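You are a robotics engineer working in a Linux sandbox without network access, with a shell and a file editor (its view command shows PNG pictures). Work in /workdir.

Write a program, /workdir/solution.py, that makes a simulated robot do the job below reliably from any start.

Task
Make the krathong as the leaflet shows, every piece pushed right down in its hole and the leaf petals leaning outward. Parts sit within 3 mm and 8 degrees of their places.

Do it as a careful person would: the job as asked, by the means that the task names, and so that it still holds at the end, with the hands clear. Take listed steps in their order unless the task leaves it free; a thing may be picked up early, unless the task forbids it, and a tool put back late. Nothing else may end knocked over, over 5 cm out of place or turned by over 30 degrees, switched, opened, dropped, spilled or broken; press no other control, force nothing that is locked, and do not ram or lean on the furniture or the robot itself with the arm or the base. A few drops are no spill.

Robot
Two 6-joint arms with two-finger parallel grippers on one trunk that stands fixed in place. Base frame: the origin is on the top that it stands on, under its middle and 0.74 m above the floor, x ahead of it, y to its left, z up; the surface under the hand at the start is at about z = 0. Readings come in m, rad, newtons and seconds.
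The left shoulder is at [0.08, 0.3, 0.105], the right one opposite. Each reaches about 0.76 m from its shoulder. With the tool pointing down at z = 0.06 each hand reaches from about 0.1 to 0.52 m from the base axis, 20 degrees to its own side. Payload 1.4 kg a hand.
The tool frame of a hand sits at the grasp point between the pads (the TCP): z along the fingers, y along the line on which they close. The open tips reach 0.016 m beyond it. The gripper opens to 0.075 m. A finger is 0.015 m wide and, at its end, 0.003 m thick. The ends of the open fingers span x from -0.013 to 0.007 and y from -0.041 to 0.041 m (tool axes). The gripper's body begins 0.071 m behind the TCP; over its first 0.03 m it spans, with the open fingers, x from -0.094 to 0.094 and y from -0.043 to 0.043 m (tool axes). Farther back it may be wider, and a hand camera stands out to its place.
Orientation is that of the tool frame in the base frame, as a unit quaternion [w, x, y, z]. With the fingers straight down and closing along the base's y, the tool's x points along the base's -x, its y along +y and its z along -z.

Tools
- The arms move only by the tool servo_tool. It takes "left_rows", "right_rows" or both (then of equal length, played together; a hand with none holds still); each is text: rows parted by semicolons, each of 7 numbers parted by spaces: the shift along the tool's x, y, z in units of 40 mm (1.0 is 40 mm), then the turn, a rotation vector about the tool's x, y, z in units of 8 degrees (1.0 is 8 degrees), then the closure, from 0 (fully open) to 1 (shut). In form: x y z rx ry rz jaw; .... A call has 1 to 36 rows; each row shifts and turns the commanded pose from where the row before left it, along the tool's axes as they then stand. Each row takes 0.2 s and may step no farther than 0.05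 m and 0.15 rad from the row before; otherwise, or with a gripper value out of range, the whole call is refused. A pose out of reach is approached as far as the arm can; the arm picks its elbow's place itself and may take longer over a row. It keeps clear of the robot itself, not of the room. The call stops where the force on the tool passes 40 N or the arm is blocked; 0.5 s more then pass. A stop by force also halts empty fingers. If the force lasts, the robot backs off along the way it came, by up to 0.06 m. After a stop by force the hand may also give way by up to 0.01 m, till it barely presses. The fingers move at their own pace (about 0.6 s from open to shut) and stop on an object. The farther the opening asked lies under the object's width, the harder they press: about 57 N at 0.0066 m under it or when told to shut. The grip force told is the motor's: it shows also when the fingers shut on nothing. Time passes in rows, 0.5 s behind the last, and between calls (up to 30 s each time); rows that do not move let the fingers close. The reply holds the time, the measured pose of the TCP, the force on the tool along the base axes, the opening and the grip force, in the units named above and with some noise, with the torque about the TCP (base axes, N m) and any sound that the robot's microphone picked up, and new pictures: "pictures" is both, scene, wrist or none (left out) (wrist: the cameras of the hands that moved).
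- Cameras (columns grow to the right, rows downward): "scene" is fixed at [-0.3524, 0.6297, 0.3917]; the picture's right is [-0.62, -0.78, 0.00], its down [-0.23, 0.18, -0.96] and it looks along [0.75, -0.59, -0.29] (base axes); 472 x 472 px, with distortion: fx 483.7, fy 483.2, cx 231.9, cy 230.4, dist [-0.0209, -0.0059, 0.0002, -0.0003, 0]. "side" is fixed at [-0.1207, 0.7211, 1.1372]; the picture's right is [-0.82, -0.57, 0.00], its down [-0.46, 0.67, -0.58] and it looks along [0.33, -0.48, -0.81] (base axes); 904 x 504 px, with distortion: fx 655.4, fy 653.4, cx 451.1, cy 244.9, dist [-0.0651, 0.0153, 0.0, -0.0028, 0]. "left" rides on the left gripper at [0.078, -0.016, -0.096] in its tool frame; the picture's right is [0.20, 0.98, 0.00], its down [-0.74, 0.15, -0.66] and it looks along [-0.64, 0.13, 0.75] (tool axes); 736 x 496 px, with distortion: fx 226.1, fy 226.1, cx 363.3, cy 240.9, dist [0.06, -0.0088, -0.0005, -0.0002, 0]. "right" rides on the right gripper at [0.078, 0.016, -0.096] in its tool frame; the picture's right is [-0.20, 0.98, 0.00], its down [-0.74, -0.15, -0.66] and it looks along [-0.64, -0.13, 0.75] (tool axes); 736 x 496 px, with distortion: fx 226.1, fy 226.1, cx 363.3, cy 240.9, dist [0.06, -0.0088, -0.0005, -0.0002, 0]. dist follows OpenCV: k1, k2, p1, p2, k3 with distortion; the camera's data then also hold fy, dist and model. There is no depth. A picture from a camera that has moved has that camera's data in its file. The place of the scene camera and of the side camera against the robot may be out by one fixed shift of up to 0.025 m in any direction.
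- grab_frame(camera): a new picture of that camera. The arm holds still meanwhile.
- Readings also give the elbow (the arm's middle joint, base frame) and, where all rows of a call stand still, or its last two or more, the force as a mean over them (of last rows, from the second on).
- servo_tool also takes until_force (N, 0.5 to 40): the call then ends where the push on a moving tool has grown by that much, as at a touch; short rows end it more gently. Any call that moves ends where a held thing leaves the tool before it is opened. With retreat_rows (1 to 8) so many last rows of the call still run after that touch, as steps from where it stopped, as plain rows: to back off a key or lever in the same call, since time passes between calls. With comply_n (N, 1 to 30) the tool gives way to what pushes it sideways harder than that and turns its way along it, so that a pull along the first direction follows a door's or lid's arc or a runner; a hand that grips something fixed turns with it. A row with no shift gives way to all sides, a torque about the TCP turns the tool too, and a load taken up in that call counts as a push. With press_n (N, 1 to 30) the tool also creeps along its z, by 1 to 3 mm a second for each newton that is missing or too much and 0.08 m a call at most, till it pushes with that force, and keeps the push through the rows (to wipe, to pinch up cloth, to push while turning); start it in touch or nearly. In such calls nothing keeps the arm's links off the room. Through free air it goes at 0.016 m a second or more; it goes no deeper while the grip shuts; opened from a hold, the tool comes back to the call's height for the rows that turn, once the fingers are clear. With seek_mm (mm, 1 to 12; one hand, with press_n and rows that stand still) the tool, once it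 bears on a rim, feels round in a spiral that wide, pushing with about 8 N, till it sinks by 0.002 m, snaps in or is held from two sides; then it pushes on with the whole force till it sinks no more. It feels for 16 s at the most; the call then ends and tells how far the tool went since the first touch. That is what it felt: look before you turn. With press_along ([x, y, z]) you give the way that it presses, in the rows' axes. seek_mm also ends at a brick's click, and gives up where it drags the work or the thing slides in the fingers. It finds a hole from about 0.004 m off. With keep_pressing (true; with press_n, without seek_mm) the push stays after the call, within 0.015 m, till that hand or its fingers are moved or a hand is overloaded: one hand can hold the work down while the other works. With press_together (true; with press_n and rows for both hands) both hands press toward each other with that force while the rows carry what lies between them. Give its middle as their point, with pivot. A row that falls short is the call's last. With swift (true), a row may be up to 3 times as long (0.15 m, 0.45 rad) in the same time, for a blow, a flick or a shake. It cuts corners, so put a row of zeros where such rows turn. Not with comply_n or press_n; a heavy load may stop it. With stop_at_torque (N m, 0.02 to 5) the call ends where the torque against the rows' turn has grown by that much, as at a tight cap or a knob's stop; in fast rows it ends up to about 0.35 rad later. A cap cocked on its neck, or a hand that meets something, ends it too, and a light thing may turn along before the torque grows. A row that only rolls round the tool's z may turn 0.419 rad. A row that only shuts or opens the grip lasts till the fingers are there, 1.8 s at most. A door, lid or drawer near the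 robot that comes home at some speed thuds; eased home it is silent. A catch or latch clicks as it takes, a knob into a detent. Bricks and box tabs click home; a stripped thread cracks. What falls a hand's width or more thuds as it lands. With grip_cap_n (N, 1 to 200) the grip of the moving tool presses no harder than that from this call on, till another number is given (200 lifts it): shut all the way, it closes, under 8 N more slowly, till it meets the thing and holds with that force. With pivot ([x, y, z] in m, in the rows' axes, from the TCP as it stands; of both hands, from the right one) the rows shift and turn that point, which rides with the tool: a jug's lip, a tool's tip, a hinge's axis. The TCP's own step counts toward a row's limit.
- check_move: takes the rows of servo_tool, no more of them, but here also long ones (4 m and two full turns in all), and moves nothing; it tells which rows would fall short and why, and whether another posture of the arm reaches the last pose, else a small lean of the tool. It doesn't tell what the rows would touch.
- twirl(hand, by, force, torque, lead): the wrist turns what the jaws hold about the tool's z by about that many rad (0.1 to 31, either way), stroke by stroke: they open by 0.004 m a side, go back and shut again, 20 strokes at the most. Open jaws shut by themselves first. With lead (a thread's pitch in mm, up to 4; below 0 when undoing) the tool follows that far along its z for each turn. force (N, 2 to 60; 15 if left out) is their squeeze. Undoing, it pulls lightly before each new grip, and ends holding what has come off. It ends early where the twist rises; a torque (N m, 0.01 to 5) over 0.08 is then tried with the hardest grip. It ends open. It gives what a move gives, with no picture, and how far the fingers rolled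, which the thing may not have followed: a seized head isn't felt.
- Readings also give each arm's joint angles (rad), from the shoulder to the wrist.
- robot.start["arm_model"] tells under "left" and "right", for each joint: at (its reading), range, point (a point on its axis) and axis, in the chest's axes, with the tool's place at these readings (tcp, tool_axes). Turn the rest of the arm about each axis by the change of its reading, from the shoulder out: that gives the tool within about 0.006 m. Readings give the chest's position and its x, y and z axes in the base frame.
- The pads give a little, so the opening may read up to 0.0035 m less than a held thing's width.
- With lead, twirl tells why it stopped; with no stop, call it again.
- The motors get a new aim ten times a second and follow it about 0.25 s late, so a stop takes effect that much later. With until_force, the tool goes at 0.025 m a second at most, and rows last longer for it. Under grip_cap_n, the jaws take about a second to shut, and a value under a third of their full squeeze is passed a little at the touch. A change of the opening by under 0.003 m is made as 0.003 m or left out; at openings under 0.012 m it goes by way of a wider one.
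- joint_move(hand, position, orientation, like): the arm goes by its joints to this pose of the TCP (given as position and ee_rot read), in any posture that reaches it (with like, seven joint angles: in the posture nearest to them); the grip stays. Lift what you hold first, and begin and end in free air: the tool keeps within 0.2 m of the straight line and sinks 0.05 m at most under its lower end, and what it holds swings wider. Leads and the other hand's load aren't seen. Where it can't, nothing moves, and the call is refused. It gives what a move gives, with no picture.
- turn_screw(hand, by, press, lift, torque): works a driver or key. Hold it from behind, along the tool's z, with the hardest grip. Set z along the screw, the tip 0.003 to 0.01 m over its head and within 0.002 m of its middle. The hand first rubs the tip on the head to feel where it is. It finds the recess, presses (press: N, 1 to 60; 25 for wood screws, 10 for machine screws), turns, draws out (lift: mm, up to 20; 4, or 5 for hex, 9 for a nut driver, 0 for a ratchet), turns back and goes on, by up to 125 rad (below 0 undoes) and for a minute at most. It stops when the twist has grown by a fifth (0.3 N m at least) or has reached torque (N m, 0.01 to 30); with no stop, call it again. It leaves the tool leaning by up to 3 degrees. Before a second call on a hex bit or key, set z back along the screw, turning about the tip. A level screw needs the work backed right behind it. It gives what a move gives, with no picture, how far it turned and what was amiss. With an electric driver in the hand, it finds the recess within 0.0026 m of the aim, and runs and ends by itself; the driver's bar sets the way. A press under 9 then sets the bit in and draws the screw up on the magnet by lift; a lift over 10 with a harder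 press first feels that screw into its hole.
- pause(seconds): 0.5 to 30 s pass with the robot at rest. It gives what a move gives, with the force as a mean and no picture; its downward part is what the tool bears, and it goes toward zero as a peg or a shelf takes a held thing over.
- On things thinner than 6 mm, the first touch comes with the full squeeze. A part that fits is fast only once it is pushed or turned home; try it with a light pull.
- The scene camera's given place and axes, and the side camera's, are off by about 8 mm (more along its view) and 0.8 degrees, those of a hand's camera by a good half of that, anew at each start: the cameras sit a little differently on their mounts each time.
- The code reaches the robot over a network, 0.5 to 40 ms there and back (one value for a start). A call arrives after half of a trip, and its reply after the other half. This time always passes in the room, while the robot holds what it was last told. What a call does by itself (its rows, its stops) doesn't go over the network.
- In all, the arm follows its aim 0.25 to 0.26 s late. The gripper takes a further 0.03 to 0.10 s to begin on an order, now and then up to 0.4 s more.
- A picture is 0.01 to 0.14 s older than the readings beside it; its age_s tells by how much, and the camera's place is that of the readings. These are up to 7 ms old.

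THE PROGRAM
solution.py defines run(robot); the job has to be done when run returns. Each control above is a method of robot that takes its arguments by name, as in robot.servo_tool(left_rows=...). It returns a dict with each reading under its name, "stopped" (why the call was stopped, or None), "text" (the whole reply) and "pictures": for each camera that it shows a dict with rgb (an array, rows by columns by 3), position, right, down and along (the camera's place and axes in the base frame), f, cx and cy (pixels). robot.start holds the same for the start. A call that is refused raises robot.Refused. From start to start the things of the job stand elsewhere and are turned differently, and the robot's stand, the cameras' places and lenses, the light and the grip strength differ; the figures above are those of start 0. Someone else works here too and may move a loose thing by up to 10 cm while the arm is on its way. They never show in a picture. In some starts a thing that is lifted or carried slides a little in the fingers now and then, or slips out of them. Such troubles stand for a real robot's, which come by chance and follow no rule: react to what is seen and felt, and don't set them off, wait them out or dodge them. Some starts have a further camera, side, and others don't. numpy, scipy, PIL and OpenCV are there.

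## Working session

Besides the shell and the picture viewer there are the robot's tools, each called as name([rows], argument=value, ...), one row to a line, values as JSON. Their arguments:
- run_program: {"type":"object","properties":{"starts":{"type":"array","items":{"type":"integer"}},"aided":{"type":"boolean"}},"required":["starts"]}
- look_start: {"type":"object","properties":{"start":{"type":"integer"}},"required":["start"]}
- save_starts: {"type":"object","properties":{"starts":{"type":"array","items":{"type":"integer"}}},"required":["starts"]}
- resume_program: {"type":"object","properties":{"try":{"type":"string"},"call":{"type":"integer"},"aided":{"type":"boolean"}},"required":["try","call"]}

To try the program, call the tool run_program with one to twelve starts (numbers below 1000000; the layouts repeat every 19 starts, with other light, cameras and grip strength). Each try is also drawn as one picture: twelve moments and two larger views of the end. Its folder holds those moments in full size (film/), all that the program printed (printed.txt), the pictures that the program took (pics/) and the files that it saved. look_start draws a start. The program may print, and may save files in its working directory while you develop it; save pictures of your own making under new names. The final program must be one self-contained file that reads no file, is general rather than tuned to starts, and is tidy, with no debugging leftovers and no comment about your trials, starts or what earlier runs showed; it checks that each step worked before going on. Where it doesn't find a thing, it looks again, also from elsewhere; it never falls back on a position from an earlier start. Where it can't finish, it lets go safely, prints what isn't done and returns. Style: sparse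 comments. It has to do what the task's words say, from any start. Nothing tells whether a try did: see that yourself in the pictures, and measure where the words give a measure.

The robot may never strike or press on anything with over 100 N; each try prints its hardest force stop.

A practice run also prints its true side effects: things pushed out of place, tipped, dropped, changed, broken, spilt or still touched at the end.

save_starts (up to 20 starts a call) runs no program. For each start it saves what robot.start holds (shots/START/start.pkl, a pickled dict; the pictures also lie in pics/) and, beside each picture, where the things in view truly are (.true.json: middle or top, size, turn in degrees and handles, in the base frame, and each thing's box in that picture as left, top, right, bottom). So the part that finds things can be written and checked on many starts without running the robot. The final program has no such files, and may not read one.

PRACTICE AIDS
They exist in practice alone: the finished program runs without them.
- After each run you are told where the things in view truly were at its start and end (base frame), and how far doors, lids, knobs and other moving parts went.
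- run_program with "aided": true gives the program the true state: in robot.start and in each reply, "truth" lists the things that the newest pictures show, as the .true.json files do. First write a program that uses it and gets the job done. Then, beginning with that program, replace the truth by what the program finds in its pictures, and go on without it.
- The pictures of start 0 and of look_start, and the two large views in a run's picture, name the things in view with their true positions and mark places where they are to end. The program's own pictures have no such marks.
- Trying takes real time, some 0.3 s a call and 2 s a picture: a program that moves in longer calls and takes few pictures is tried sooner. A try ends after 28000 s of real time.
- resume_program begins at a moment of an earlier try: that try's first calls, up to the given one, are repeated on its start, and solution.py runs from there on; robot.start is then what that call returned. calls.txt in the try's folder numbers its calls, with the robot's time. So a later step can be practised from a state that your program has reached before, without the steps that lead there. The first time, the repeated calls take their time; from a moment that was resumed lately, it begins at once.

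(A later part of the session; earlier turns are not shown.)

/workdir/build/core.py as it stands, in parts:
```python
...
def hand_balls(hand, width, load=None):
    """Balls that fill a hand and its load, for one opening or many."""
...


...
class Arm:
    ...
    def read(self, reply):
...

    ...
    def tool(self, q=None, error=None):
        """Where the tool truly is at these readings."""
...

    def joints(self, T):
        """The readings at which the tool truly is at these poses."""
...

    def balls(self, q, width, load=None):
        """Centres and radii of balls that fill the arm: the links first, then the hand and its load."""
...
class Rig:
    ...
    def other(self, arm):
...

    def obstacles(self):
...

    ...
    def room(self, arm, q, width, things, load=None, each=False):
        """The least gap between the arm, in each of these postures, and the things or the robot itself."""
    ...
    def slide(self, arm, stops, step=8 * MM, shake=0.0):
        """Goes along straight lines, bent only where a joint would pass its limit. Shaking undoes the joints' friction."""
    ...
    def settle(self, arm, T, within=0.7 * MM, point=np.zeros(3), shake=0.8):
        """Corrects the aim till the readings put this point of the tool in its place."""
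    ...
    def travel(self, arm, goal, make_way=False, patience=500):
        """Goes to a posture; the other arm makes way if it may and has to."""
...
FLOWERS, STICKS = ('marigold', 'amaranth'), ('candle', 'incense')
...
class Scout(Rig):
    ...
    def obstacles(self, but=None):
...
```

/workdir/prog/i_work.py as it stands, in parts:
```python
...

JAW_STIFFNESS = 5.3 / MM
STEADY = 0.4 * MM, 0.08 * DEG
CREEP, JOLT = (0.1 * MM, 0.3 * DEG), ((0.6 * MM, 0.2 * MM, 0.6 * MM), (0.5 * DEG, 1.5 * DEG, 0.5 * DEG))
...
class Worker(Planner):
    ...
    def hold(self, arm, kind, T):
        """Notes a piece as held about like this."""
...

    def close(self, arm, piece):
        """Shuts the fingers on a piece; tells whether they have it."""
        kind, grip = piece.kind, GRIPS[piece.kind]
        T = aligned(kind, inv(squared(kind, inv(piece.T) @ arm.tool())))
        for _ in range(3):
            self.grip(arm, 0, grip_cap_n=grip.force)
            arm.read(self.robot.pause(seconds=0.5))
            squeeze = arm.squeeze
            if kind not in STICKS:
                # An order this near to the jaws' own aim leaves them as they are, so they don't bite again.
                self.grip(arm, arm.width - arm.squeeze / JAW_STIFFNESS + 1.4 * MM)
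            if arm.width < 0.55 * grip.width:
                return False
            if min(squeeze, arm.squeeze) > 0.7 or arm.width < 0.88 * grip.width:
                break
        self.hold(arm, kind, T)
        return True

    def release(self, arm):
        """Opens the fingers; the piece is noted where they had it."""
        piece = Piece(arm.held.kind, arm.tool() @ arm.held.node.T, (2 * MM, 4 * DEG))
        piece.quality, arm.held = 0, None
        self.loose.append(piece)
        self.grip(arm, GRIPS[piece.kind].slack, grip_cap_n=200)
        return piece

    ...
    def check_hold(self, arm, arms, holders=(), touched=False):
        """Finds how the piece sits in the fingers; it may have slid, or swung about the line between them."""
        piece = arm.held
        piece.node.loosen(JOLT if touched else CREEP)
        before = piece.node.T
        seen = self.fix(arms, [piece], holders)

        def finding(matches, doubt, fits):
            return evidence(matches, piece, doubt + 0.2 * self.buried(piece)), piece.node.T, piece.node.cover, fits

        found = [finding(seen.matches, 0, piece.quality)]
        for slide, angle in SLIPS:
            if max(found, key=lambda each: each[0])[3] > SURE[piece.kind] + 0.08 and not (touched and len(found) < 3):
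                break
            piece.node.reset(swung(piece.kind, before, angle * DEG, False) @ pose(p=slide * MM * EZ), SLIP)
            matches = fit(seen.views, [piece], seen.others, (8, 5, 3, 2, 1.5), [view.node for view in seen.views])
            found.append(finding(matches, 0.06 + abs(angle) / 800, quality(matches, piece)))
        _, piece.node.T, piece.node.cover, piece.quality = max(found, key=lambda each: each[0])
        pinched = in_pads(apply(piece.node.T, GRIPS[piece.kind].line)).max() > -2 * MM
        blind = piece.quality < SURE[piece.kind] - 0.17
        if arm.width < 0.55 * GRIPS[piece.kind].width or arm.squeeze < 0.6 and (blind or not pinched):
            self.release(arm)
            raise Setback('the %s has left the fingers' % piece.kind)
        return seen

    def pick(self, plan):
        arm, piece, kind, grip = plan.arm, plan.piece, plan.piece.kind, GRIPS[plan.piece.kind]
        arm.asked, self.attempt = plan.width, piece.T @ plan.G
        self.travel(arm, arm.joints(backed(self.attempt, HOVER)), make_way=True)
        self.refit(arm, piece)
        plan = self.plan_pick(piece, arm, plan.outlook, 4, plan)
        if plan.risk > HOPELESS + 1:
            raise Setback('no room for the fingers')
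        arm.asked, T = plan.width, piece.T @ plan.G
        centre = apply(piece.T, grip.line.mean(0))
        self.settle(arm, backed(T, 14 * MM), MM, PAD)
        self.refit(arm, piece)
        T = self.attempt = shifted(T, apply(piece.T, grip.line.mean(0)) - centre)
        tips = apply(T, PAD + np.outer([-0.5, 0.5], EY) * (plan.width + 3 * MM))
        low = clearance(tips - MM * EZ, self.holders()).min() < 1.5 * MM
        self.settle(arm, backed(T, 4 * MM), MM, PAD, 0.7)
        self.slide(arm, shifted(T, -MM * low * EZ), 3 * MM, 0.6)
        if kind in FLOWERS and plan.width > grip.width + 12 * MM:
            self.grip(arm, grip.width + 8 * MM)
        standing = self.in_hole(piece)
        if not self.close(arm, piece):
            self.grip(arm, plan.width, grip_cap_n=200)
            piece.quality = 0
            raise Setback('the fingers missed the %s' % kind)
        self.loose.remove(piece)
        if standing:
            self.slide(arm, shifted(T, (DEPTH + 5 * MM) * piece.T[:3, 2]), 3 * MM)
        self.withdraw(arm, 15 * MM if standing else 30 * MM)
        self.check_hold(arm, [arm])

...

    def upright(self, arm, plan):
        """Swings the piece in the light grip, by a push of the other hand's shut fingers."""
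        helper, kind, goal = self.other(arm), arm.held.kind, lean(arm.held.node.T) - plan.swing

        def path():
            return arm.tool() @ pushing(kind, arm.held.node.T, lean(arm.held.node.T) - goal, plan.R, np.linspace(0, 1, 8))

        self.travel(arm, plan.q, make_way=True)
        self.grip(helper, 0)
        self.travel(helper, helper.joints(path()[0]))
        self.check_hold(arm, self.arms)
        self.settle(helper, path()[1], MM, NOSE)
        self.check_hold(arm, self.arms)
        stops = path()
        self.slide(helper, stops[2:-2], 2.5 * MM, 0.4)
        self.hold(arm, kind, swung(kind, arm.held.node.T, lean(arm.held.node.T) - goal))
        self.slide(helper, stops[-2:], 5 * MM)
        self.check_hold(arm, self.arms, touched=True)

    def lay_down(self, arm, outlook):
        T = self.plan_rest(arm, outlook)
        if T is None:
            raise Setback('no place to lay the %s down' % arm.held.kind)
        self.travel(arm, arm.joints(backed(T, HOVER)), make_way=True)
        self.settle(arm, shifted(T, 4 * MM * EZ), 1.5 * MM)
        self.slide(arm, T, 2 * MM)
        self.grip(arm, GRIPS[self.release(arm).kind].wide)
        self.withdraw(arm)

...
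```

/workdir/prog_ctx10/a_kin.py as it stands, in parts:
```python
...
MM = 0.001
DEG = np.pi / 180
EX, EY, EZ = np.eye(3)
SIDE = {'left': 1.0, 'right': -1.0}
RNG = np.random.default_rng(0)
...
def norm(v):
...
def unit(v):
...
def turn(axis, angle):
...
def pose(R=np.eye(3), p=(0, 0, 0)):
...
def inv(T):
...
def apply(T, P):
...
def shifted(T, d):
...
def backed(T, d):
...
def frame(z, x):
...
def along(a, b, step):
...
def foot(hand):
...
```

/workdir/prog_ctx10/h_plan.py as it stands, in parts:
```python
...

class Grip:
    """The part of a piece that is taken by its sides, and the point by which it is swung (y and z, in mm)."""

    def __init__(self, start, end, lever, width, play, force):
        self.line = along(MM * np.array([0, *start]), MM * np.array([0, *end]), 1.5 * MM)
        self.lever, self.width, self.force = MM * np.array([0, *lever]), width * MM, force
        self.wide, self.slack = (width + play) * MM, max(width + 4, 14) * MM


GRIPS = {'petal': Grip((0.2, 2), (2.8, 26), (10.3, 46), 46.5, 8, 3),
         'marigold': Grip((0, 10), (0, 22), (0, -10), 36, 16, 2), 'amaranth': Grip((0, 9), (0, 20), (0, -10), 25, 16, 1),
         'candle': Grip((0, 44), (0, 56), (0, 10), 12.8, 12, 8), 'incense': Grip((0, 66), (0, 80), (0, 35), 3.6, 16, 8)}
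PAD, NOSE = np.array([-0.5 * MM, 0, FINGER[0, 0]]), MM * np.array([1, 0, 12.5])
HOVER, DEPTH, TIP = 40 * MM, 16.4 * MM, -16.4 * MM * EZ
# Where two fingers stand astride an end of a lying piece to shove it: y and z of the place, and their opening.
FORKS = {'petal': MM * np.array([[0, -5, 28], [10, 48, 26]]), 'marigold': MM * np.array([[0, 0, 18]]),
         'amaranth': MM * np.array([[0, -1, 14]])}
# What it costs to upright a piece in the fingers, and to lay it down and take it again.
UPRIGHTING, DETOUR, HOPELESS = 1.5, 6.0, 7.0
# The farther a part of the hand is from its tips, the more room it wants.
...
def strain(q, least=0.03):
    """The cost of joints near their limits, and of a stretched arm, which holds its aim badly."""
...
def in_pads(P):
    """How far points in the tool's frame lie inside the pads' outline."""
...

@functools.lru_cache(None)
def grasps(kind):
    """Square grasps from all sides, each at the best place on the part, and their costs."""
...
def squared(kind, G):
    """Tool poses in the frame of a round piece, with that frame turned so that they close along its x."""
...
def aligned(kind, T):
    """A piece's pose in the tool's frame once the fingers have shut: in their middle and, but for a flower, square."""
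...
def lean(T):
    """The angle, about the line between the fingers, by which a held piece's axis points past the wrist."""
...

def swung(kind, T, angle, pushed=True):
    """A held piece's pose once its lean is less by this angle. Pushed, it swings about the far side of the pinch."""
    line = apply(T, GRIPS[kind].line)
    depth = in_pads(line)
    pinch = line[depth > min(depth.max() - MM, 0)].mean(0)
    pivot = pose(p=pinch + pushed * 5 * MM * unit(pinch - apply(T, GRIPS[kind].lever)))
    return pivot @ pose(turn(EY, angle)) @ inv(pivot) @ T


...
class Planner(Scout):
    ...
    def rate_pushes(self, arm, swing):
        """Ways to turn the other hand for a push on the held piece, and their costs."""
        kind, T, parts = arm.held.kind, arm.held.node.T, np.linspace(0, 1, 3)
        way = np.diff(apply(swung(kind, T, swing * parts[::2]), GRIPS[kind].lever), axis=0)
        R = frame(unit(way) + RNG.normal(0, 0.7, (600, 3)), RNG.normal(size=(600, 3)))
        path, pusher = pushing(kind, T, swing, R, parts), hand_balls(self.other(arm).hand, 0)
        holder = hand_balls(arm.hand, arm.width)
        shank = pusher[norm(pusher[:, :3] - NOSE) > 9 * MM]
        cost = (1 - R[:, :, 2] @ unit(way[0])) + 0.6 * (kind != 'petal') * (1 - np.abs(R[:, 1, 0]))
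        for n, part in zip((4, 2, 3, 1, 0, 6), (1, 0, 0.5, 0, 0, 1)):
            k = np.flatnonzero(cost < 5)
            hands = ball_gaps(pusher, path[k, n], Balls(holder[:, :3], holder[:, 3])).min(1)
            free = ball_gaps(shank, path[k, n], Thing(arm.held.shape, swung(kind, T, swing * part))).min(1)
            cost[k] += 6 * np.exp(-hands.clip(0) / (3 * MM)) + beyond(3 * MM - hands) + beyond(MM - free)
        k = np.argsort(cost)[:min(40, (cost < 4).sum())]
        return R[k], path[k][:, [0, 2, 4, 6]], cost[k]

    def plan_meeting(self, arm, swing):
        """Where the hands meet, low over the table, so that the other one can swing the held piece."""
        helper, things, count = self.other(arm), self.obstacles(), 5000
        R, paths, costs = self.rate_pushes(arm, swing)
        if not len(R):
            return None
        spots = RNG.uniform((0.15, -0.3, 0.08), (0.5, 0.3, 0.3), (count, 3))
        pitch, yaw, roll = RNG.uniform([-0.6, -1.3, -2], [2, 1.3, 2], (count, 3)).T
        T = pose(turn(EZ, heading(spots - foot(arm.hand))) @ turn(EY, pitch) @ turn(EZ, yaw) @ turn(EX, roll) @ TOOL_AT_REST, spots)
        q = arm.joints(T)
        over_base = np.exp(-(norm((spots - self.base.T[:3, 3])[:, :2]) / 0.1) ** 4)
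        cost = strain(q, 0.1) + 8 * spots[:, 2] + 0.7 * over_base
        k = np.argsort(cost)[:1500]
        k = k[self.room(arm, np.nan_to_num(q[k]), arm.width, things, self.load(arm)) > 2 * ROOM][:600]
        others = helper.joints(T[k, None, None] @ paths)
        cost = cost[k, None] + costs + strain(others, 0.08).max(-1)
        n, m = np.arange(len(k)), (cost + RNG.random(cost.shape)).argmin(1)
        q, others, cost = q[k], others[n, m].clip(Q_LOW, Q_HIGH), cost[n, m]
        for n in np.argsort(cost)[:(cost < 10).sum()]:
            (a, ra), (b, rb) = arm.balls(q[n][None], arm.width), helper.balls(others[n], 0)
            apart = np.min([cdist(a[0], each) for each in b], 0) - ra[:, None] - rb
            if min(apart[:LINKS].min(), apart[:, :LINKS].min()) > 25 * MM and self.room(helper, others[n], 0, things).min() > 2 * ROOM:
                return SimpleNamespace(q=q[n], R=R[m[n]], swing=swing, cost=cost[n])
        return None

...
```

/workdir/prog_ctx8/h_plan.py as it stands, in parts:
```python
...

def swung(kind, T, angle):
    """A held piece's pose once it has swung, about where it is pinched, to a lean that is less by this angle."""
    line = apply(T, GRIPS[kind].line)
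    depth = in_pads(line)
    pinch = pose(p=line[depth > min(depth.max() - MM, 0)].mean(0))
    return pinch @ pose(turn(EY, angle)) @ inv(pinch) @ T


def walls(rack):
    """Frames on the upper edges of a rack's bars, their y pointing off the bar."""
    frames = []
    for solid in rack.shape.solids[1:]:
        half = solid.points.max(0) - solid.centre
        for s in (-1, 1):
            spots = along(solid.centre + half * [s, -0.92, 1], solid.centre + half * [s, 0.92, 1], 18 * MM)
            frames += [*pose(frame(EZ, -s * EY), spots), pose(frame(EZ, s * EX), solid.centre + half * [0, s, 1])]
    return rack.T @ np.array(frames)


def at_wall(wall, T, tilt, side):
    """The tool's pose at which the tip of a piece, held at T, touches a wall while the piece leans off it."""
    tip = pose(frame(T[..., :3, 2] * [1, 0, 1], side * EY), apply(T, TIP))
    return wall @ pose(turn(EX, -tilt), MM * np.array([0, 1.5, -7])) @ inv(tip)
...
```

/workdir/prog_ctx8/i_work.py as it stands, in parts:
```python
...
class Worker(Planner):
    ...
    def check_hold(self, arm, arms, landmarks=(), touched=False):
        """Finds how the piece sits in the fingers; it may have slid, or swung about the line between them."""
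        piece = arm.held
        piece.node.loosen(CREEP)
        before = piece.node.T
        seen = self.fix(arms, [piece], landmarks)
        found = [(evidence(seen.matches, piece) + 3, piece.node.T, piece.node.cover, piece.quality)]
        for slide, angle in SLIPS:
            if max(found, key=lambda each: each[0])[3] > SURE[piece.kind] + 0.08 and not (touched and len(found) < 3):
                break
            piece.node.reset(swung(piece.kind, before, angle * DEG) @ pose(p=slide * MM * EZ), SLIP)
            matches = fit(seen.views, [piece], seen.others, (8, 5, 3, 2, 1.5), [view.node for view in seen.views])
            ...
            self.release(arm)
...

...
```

```bash
cd /workdir && python3 - <<'E'
import re
p='prog/i_work.py'; s=open(p).read()
a=s.index('    def close(self, arm, piece):'); b=s.index('    def release(self, arm):')
s=s[:a]+'''    def poise(self, arm, kind, room):
        """The jaws shut in steps of 3 mm, and bite again after a faint touch. Opens them so that a step ends in a firm one."""
        starts = [width for width in GRIPS[kind].firm + MM * np.array([13, 10]) if width < room + 2 * MM]
        for width in starts * 2 or [room]:
            self.grip(arm, width, grip_cap_n=200)
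            if abs(arm.width - width) < 0.3 * MM:
                break

    def close(self, arm, piece, room):
        """Shuts the fingers on a piece; tells whether they have it."""
        kind, grip = piece.kind, GRIPS[piece.kind]
        T = aligned(kind, inv(squared(kind, inv(piece.T) @ arm.tool())))
        for attempt in range(4):
            if kind not in STICKS:
                self.poise(arm, kind, room)
            self.grip(arm, 0, grip_cap_n=grip.force)
            if arm.width < 0.55 * grip.width:
                return False
            if kind in STICKS or 0.35 < arm.squeeze - 0.35 * grip.force < 3.6 + attempt:
                break
        if kind not in STICKS:
            # An order this near to the jaws' own aim leaves them as they are.
            self.grip(arm, arm.width - arm.squeeze / JAW_STIFFNESS + 1.4 * MM)
        self.hold(arm, kind, T)
        return True

'''+s[b:]
s=s.replace('''        if kind in FLOWERS and plan.width > grip.width + 12 * MM:
            self.grip(arm, grip.width + 8 * MM)
''','').replace('if not self.close(arm, piece):','if not self.close(arm, piece, plan.width):')
a=s.index('    def upright(self, arm, plan):'); b=s.index('    def lay_down(')
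s=s[:a]+'''    def upright(self, arm, plan):
        """Swings the piece in the light grip, by short pushes of the other hand's finger tips."""
        helper, kind, goal = self.other(arm), arm.held.kind, lean(arm.held.node.T) - plan.swing

        def next_push():
            rest = lean(arm.held.node.T) - goal
            swing = rest / (abs(rest) // PUSH + 1)
            return swing, arm.tool() @ pushing(kind, arm.held.node.T, swing, plan.R, np.linspace(0, 1, 4))

        self.travel(arm, plan.q, make_way=True)
        self.grip(helper, GRIPS[kind].fork)
        self.travel(helper, helper.joints(next_push()[1][0]))
        self.check_hold(arm, self.arms)
        self.settle(helper, next_push()[1][1], MM, NOSE)
        self.check_hold(arm, self.arms)
        for _ in range(4):
            swing, stops = next_push()
            self.slide(helper, stops[2:-2], 2.5 * MM, 0.4)
            self.hold(arm, kind, swung(kind, arm.held.node.T, swing))
            self.slide(helper, stops[-2], 4 * MM)
            self.check_hold(arm, self.arms, touched=True)
            if (lean(arm.held.node.T) - goal) * np.sign(plan.swing) < 7 * DEG:
                break
        self.slide(helper, stops[-1])
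        self.check_hold(arm, self.arms)

'''+s[b:]
s=s.replace("angle * DEG, False) @ pose","angle * DEG) @ pose")
s=s.replace("JAW_STIFFNESS = 5.3 / MM\n","JAW_STIFFNESS, PUSH = 5.3 / MM, 36 * DEG\n")
open(p,'w').write(s)

p='prog/h_plan.py'; s=open(p).read()
a=s.index('class Grip:'); b=s.index('PAD, NOSE =')
s=s[:a]+'''class Grip:
    """How a kind of piece is handled, in mm and newtons.

    It is taken by its sides on a line from start to end (y and z), and held well at the opening `firm`.
    It is swung by a push on the lever point, with fingers as far apart as `fork`.
    """

    def __init__(self, start, end, lever, width, play, force, firm=0, fork=0):
        self.line = along(MM * np.array([0, *start]), MM * np.array([0, *end]), 1.5 * MM)
        self.lever, self.fork = MM * np.array([0, *lever]), fork * MM
        self.width, self.force, self.firm = width * MM, force, firm * MM
        self.wide, self.slack = (width + play) * MM, max(width + 4, 14) * MM


GRIPS = {'petal': Grip((0.2, 2), (2.8, 26), (8.3, 41), 46.5, 8, 2, 42, 16),
         'marigold': Grip((0, 10), (0, 22), (0, -10), 36, 16, 1, 34),
         'amaranth': Grip((0, 9), (0, 20), (0, -10), 25, 16, 1, 22),
         'candle': Grip((0, 44), (0, 56), (0, 10), 12.8, 12, 15), 'incense': Grip((0, 54), (0, 68), (0, 25), 3.6, 16, 20)}
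'''+s[b:]
a=s.index('def swung('); b=s.index('@functools.lru_cache(None)\ndef piece_balls')
s=s[:a]+'''def swung(kind, T, angle):
    """A held piece's pose once it has swung about the pinch, till its lean is less by this angle."""
    line = apply(T, GRIPS[kind].line)
    depth = in_pads(line)
    pivot = pose(p=line[depth > min(depth.max() - MM, 0)].mean(0))
    return pivot @ pose(turn(EY, angle)) @ inv(pivot) @ T


def pushing(kind, T, swing, R, parts):
    """Poses of the other hand, in the holding one's frame, as its tips come near, swing the piece and draw back.

    That hand follows half of the swing; it is turned like R where the piece has no lean.
    """
    spots, ahead = (apply(swung(kind, T, swing * each), GRIPS[kind].lever) for each in (parts, parts + 0.01))
    R = turn(EY, (swing * parts - lean(T)) / 2) @ R[..., None, :, :]
    ways = unit(ahead - spots)
    arc = pose(R, spots - 6 * MM * ways - R @ NOSE)
    near, off = shifted(arc[..., :1, :, :], -10 * MM * ways[0]), shifted(arc[..., -1:, :, :], -4 * MM * ways[-1])
    return np.concatenate([backed(near, 30 * MM), near, arc, off, backed(off, HOVER)], -3)


'''+s[b:]
old=s[s.index("        R = frame(unit(way) + RNG.normal(0, 0.7, (600, 3))"):s.index("        for n, part in zip((4, 2, 3, 1, 0, 6)")]
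s=s.replace(old,'''        fork, askew = GRIPS[kind].fork, RNG.normal(0, 0.7, (600, 3))
        R = frame(unit(way) + askew, RNG.normal(size=(600, 3)))
        if fork:
            # Two tips side by side keep a blade from twisting.
            fingers = unit(way) + askew * [1, 0, 1]
            R = frame(fingers, np.cross(EY, fingers) * RNG.choice([-1, 1], (600, 1)) + RNG.normal(0, 0.07, (600, 3)))[:80]
        cost = (1 - R[:, :, 2] @ unit(way[0])) + 0.6 * (not fork) * (1 - np.abs(R[:, 1, 0]))
        R = turn(EY, (lean(T) - swing / 2) / 2) @ R
        path, pusher = pushing(kind, T, swing, R, parts), hand_balls(self.other(arm).hand, fork)
        holder = hand_balls(arm.hand, arm.width)
        shank = pusher[norm((pusher[:, :3] - NOSE)[:, ::2]) > 9 * MM]
''')
s=s.replace('''        over_base = np.exp(-(norm((spots - self.base.T[:3, 3])[:, :2]) / 0.1) ** 4)
        cost = strain(q, 0.1) + 8 * spots[:, 2] + 0.7 * over_base
''','''        over_base = np.exp(-(norm((spots - self.base.T[:3, 3])[:, :2]) / 0.15) ** 6)
        by_foot = np.exp(-(np.min([norm((spots - foot(hand))[:, :2]) for hand in SIDE], 0) / 0.15) ** 6)
        cost = strain(q, 0.1) + 8 * spots[:, 2] + 2 * (over_base + by_foot)
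''').replace("spots = RNG.uniform((0.15, -0.3, 0.08), (0.5, 0.3, 0.3), (count, 3))","spots = RNG.uniform((0.15, -0.35, 0.08), (0.5, 0.35, 0.3), (count, 3))")
s=s.replace("helper.balls(others[n], 0)","helper.balls(others[n], fork)").replace("self.room(helper, others[n], 0, things)","self.room(helper, others[n], fork, things)")
s=s.replace("helper, things, count = self.other(arm), self.obstacles(), 5000","helper, things, fork, count = self.other(arm), self.obstacles(), GRIPS[arm.held.kind].fork, 8000")
open(p,'w').write(s)
E
grep -n "^def frame" -A8 prog/a_kin.py; cat tmp/x1.py | head -30; cat tmp/hd.py; for s in 1 3 5 9 14 16; do echo s$s $(awk '/== set (incense|candle)/{if(n)printf "%s:%d ",k,n; k=substr($4,1,3); n=0; on=1} /== (pick|inspect|look|end)/{on=0} on&&/fix (inc|can)/{n++} END{printf "%s:%d",k,n}' runs/036_start$s/log.txt); done
```

```text
85:def frame(z, x):
86-    z = unit(z)
87-    x = unit(x - z * (x * z).sum(-1, keepdims=True))
88-    return np.stack(np.broadcast_arrays(x, np.cross(z, x), z), -1)
89-
90-
91-def polar(a, elevation=0.0):
92-    a, elevation = np.broadcast_arrays(a, elevation)
93-    return np.stack([np.cos(a) * np.cos(elevation), np.sin(a) * np.cos(elevation), np.sin(elevation)], -1)
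from hd import *
import warnings;warnings.simplefilter('ignore')
S=load(9,Planner,False)
for kind,a,cases in (('petal',S.left,[(90,0),(-90,-16),(110,10),(-110,-16),(70,-20),(-70,0),(0,25),(0,-25),(135,35),(-135,-35)]),('marigold',S.right,[(60,0),(-60,0),(135,85),(-135,-85),(-90,0)]),("amaranth",S.right,[(80,0),(-80,0)]),('incense',S.right,[(90,0),(-90,0)])):
    G,c=grasps(kind);L=lean(inv(G))/DEG
    for l0,l1 in cases:
      for face in (1,-1)[:1+(kind=='petal')]:
        k=np.argmin(np.abs(L-l0)+1e3*(G[:,0,1]*face<0));T=inv(G[k]);a.held=Piece(kind,T);a.width=GRIPS[kind].width*(.87 if kind!='incense' else 1)
        a.held.shape=piece_shape(kind,.87);sw=lean(T)-l1*DEG;t0=time.time();R,P,cs=S.rate_pushes(a,sw);t1=time.time();m=S.plan_meeting(a,sw)
        e=swung(kind,T,sw);d=in_pads(apply(e,GRIPS[kind].line))
        print(kind[:3],int(L[k]),l1,face,'n',len(R),cs[:1].round(1),'%.1f %.1f'%(t1-t0,time.time()-t1),m and ('%.1f'%m.cost,a.tool(m.q)[:3,3].round(2),a.tool(m.q)[:3,2].round(1),'pz',m.R[:,2].round(1),'px',m.R[:,0].round(1)),'hold %.1f tipz %.1f'%(d.max()*1e3,apply(inv(e),PAD)[2]*1e3))
    a.held=None
import sys,pickle,time,glob;sys.path[:0]=['/workdir/build','/workdir/tmp','/workdir/dev']
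from core import *;from devlib import *;from truth import start_truth
from mont import mont
def load(n,cls=None,views=True): return restore(n if isinstance(n,str) else sorted(glob.glob(f'/workdir/runs/*_start{n}/map.pkl'))[-1],cls,views)
def ortho(views,z,x0,x1,y0,y1,step):
    X,Y=np.meshgrid(np.arange(x1,x0,-step),np.arange(y1,y0,-step),indexing='ij');P=np.stack([X,Y,0*X+z],-1).reshape(-1,3)
    st=[]
    for v in views:
        ok=v.sees(P)&(norm(P-v.eye())<.6);c=np.full((len(P),3),np.nan,np.float32);c[ok]=v.colour(v.pixel(P[ok]));st.append(c)
    import warnings;warnings.simplefilter('ignore')
    return np.nan_to_num(np.nanmedian(st,0)).reshape(X.shape+(3,)).clip(0,255).astype(np.uint8)[...,::-1].copy()
def draw(view,things,scale=1,gamma=.7,reach=2):
    im=cv2.resize((255*((view.rgb*view.arm.gains)/255.).clip(0,1)**gamma).astype(np.uint8)[...,::-1],None,fx=scale,fy=scale,interpolation=cv2.INTER_CUBIC)
    for t in things:
        m=match(view,t,things,reach)
        if m is None: continue
        for u,w,e in zip((view.pixel(apply(t.T,m.P))+.5)*scale-.5,m.weight,m.miss): cv2.circle(im,(int(u[0]*16),int(u[1]*16)),14,(255,255,0) if w>.3 and abs(e)<1.2 else (0,0,255),-1,cv2.LINE_AA,4)
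    return im
def crop(view,things,t,half=.06,n=300,gamma=.7):
    C=view.camera();d=np.asarray(t)-C[:3,3];R=frame(d,np.cross(d,EZ+[1e-3,0,0]));g=np.linspace(-half,half,n);X_,Y_=np.meshgrid(g,g)
    W=np.asarray(t)+X_[...,None]*R[:,0]+Y_[...,None]*R[:,1]
    im=cv2.remap(np.ascontiguousarray((view.rgb*view.arm.gains)[...,::-1]).astype(np.float32),view.pixel(W).astype(np.float32),None,cv2.INTER_CUBIC)
    im=(255*(im.clip(0,255)/255.)**gamma).astype(np.uint8);ff=norm(d)*(n-1)/2/half
    for tg in things:
        m=match(view,tg,things,2)
        if m is None: continue
        p=(apply(tg.T,m.P)-C[:3,3])@R;uv=p[:,:2]/p[:,2:]*ff+(n-1)/2
        for u,w,e in zip(uv,m.weight,m.miss):
            if np.abs(u).max()<3000: cv2.circle(im,(int(round(u[0]*16)),int(round(u[1]*16))),16,(255,255,0) if w>.3 and abs(e)<1.2 else (0,0,255),-1,cv2.LINE_AA,4)
    return im
def tile(ims,cols,name='/workdir/tmp/m.png'):
    ims=list(ims)
    while len(ims)%cols: ims.append(ims[0]*0)
    cv2.imwrite(name,np.vstack([np.hstack(ims[k:k+cols]) for k in range(0,len(ims),cols)]))
def top(S,st=.002,views=None):
    im=ortho(views or S.views[::2],.008,0,.75,-.75,.7,st);px=lambda P:np.int32(np.c_[(.7-P[:,1])/st,(.75-P[:,0])/st])
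    for t in S.obstacles():
        for so in t.shape.solids:
            P=apply(t.T,so.points)
            if t in S.backdrop: P=P[P[:,2]<.02] if (P[:,2]<.02).sum()>2 and abs(t.T[2,2])>.99 else P[so.points[:,2]>-.01]
            cv2.polylines(im,[cv2.convexHull(px(P))],True,(255,255,0) if getattr(t,'sure',True) else (0,0,255),1)
    return im
s1 can:5 inc:7 inc:15 inc:5
s3 can:5 inc:6 inc:5 inc:8
s5 can:5 inc:6 inc:6 inc:7
s9 can:5 inc:6 inc:15 inc:15 inc:12
s14 can:8 inc:5 inc:7 inc:5
s16 can:5 inc:7 inc:9 inc:6 inc:8
```

```bash
cd /workdir && ls prog dev tmp | head -100 && wc -l prog/*.py
```

```text
dev:
bar.py
closings.py
creep.py
devlib.py
fine.py
full.py
grips.py
guard.py
light.py
slow.py
survey.py
work.py

prog:
a_kin.py
b_fit.py
c_model.py
d_rig.py
e_see.py
f_find.py
g_scout.py
h_plan.py
i_work.py
j_job.py

tmp:
__pycache__
a.txt
b.txt
c1.py
c2.py
dg.py
fake.py
fits.py
full0.pkl
full1.pkl
full10.pkl
full13.pkl
full14.pkl
full15.pkl
full16.pkl
full2.pkl
full3.pkl
full5.pkl
full7.pkl
fz.py
g1.py
guard.npz
guard.pkl
guardx.npy
harda.pkl
hardb.pkl
hd.py
kin.py
lay.py
li.py
m.jpg
m.png
m1.jpg
m1.png
m2.jpg
m2.png
m_pet.jpg
mont.py
o1.txt
o2.txt
petfit.py
pieces0.pkl
pieces1.pkl
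pieces10.pkl
pieces13.pkl
pieces14.pkl
pieces15.pkl
pieces16.pkl
pieces2.pkl
pieces3.pkl
pieces5.pkl
pieces7.pkl
r1.py
racks.pkl
reg3.pkl
rp.py
self.pkl
sim.py
t1.py
t10.py
t11.py
t12.py
t13.py
t14.py
t15.py
t16.py
t17.py
t18.py
t19.py
t2.py
t20.py
t21.py
t22.py
   175 prog/a_kin.py
   348 prog/b_fit.py
   137 prog/c_model.py
   362 prog/d_rig.py
   172 prog/e_see.py
   222 prog/f_find.py
   240 prog/g_scout.py
   436 prog/h_plan.py
   368 prog/i_work.py
   118 prog/j_job.py
  2578 total
```

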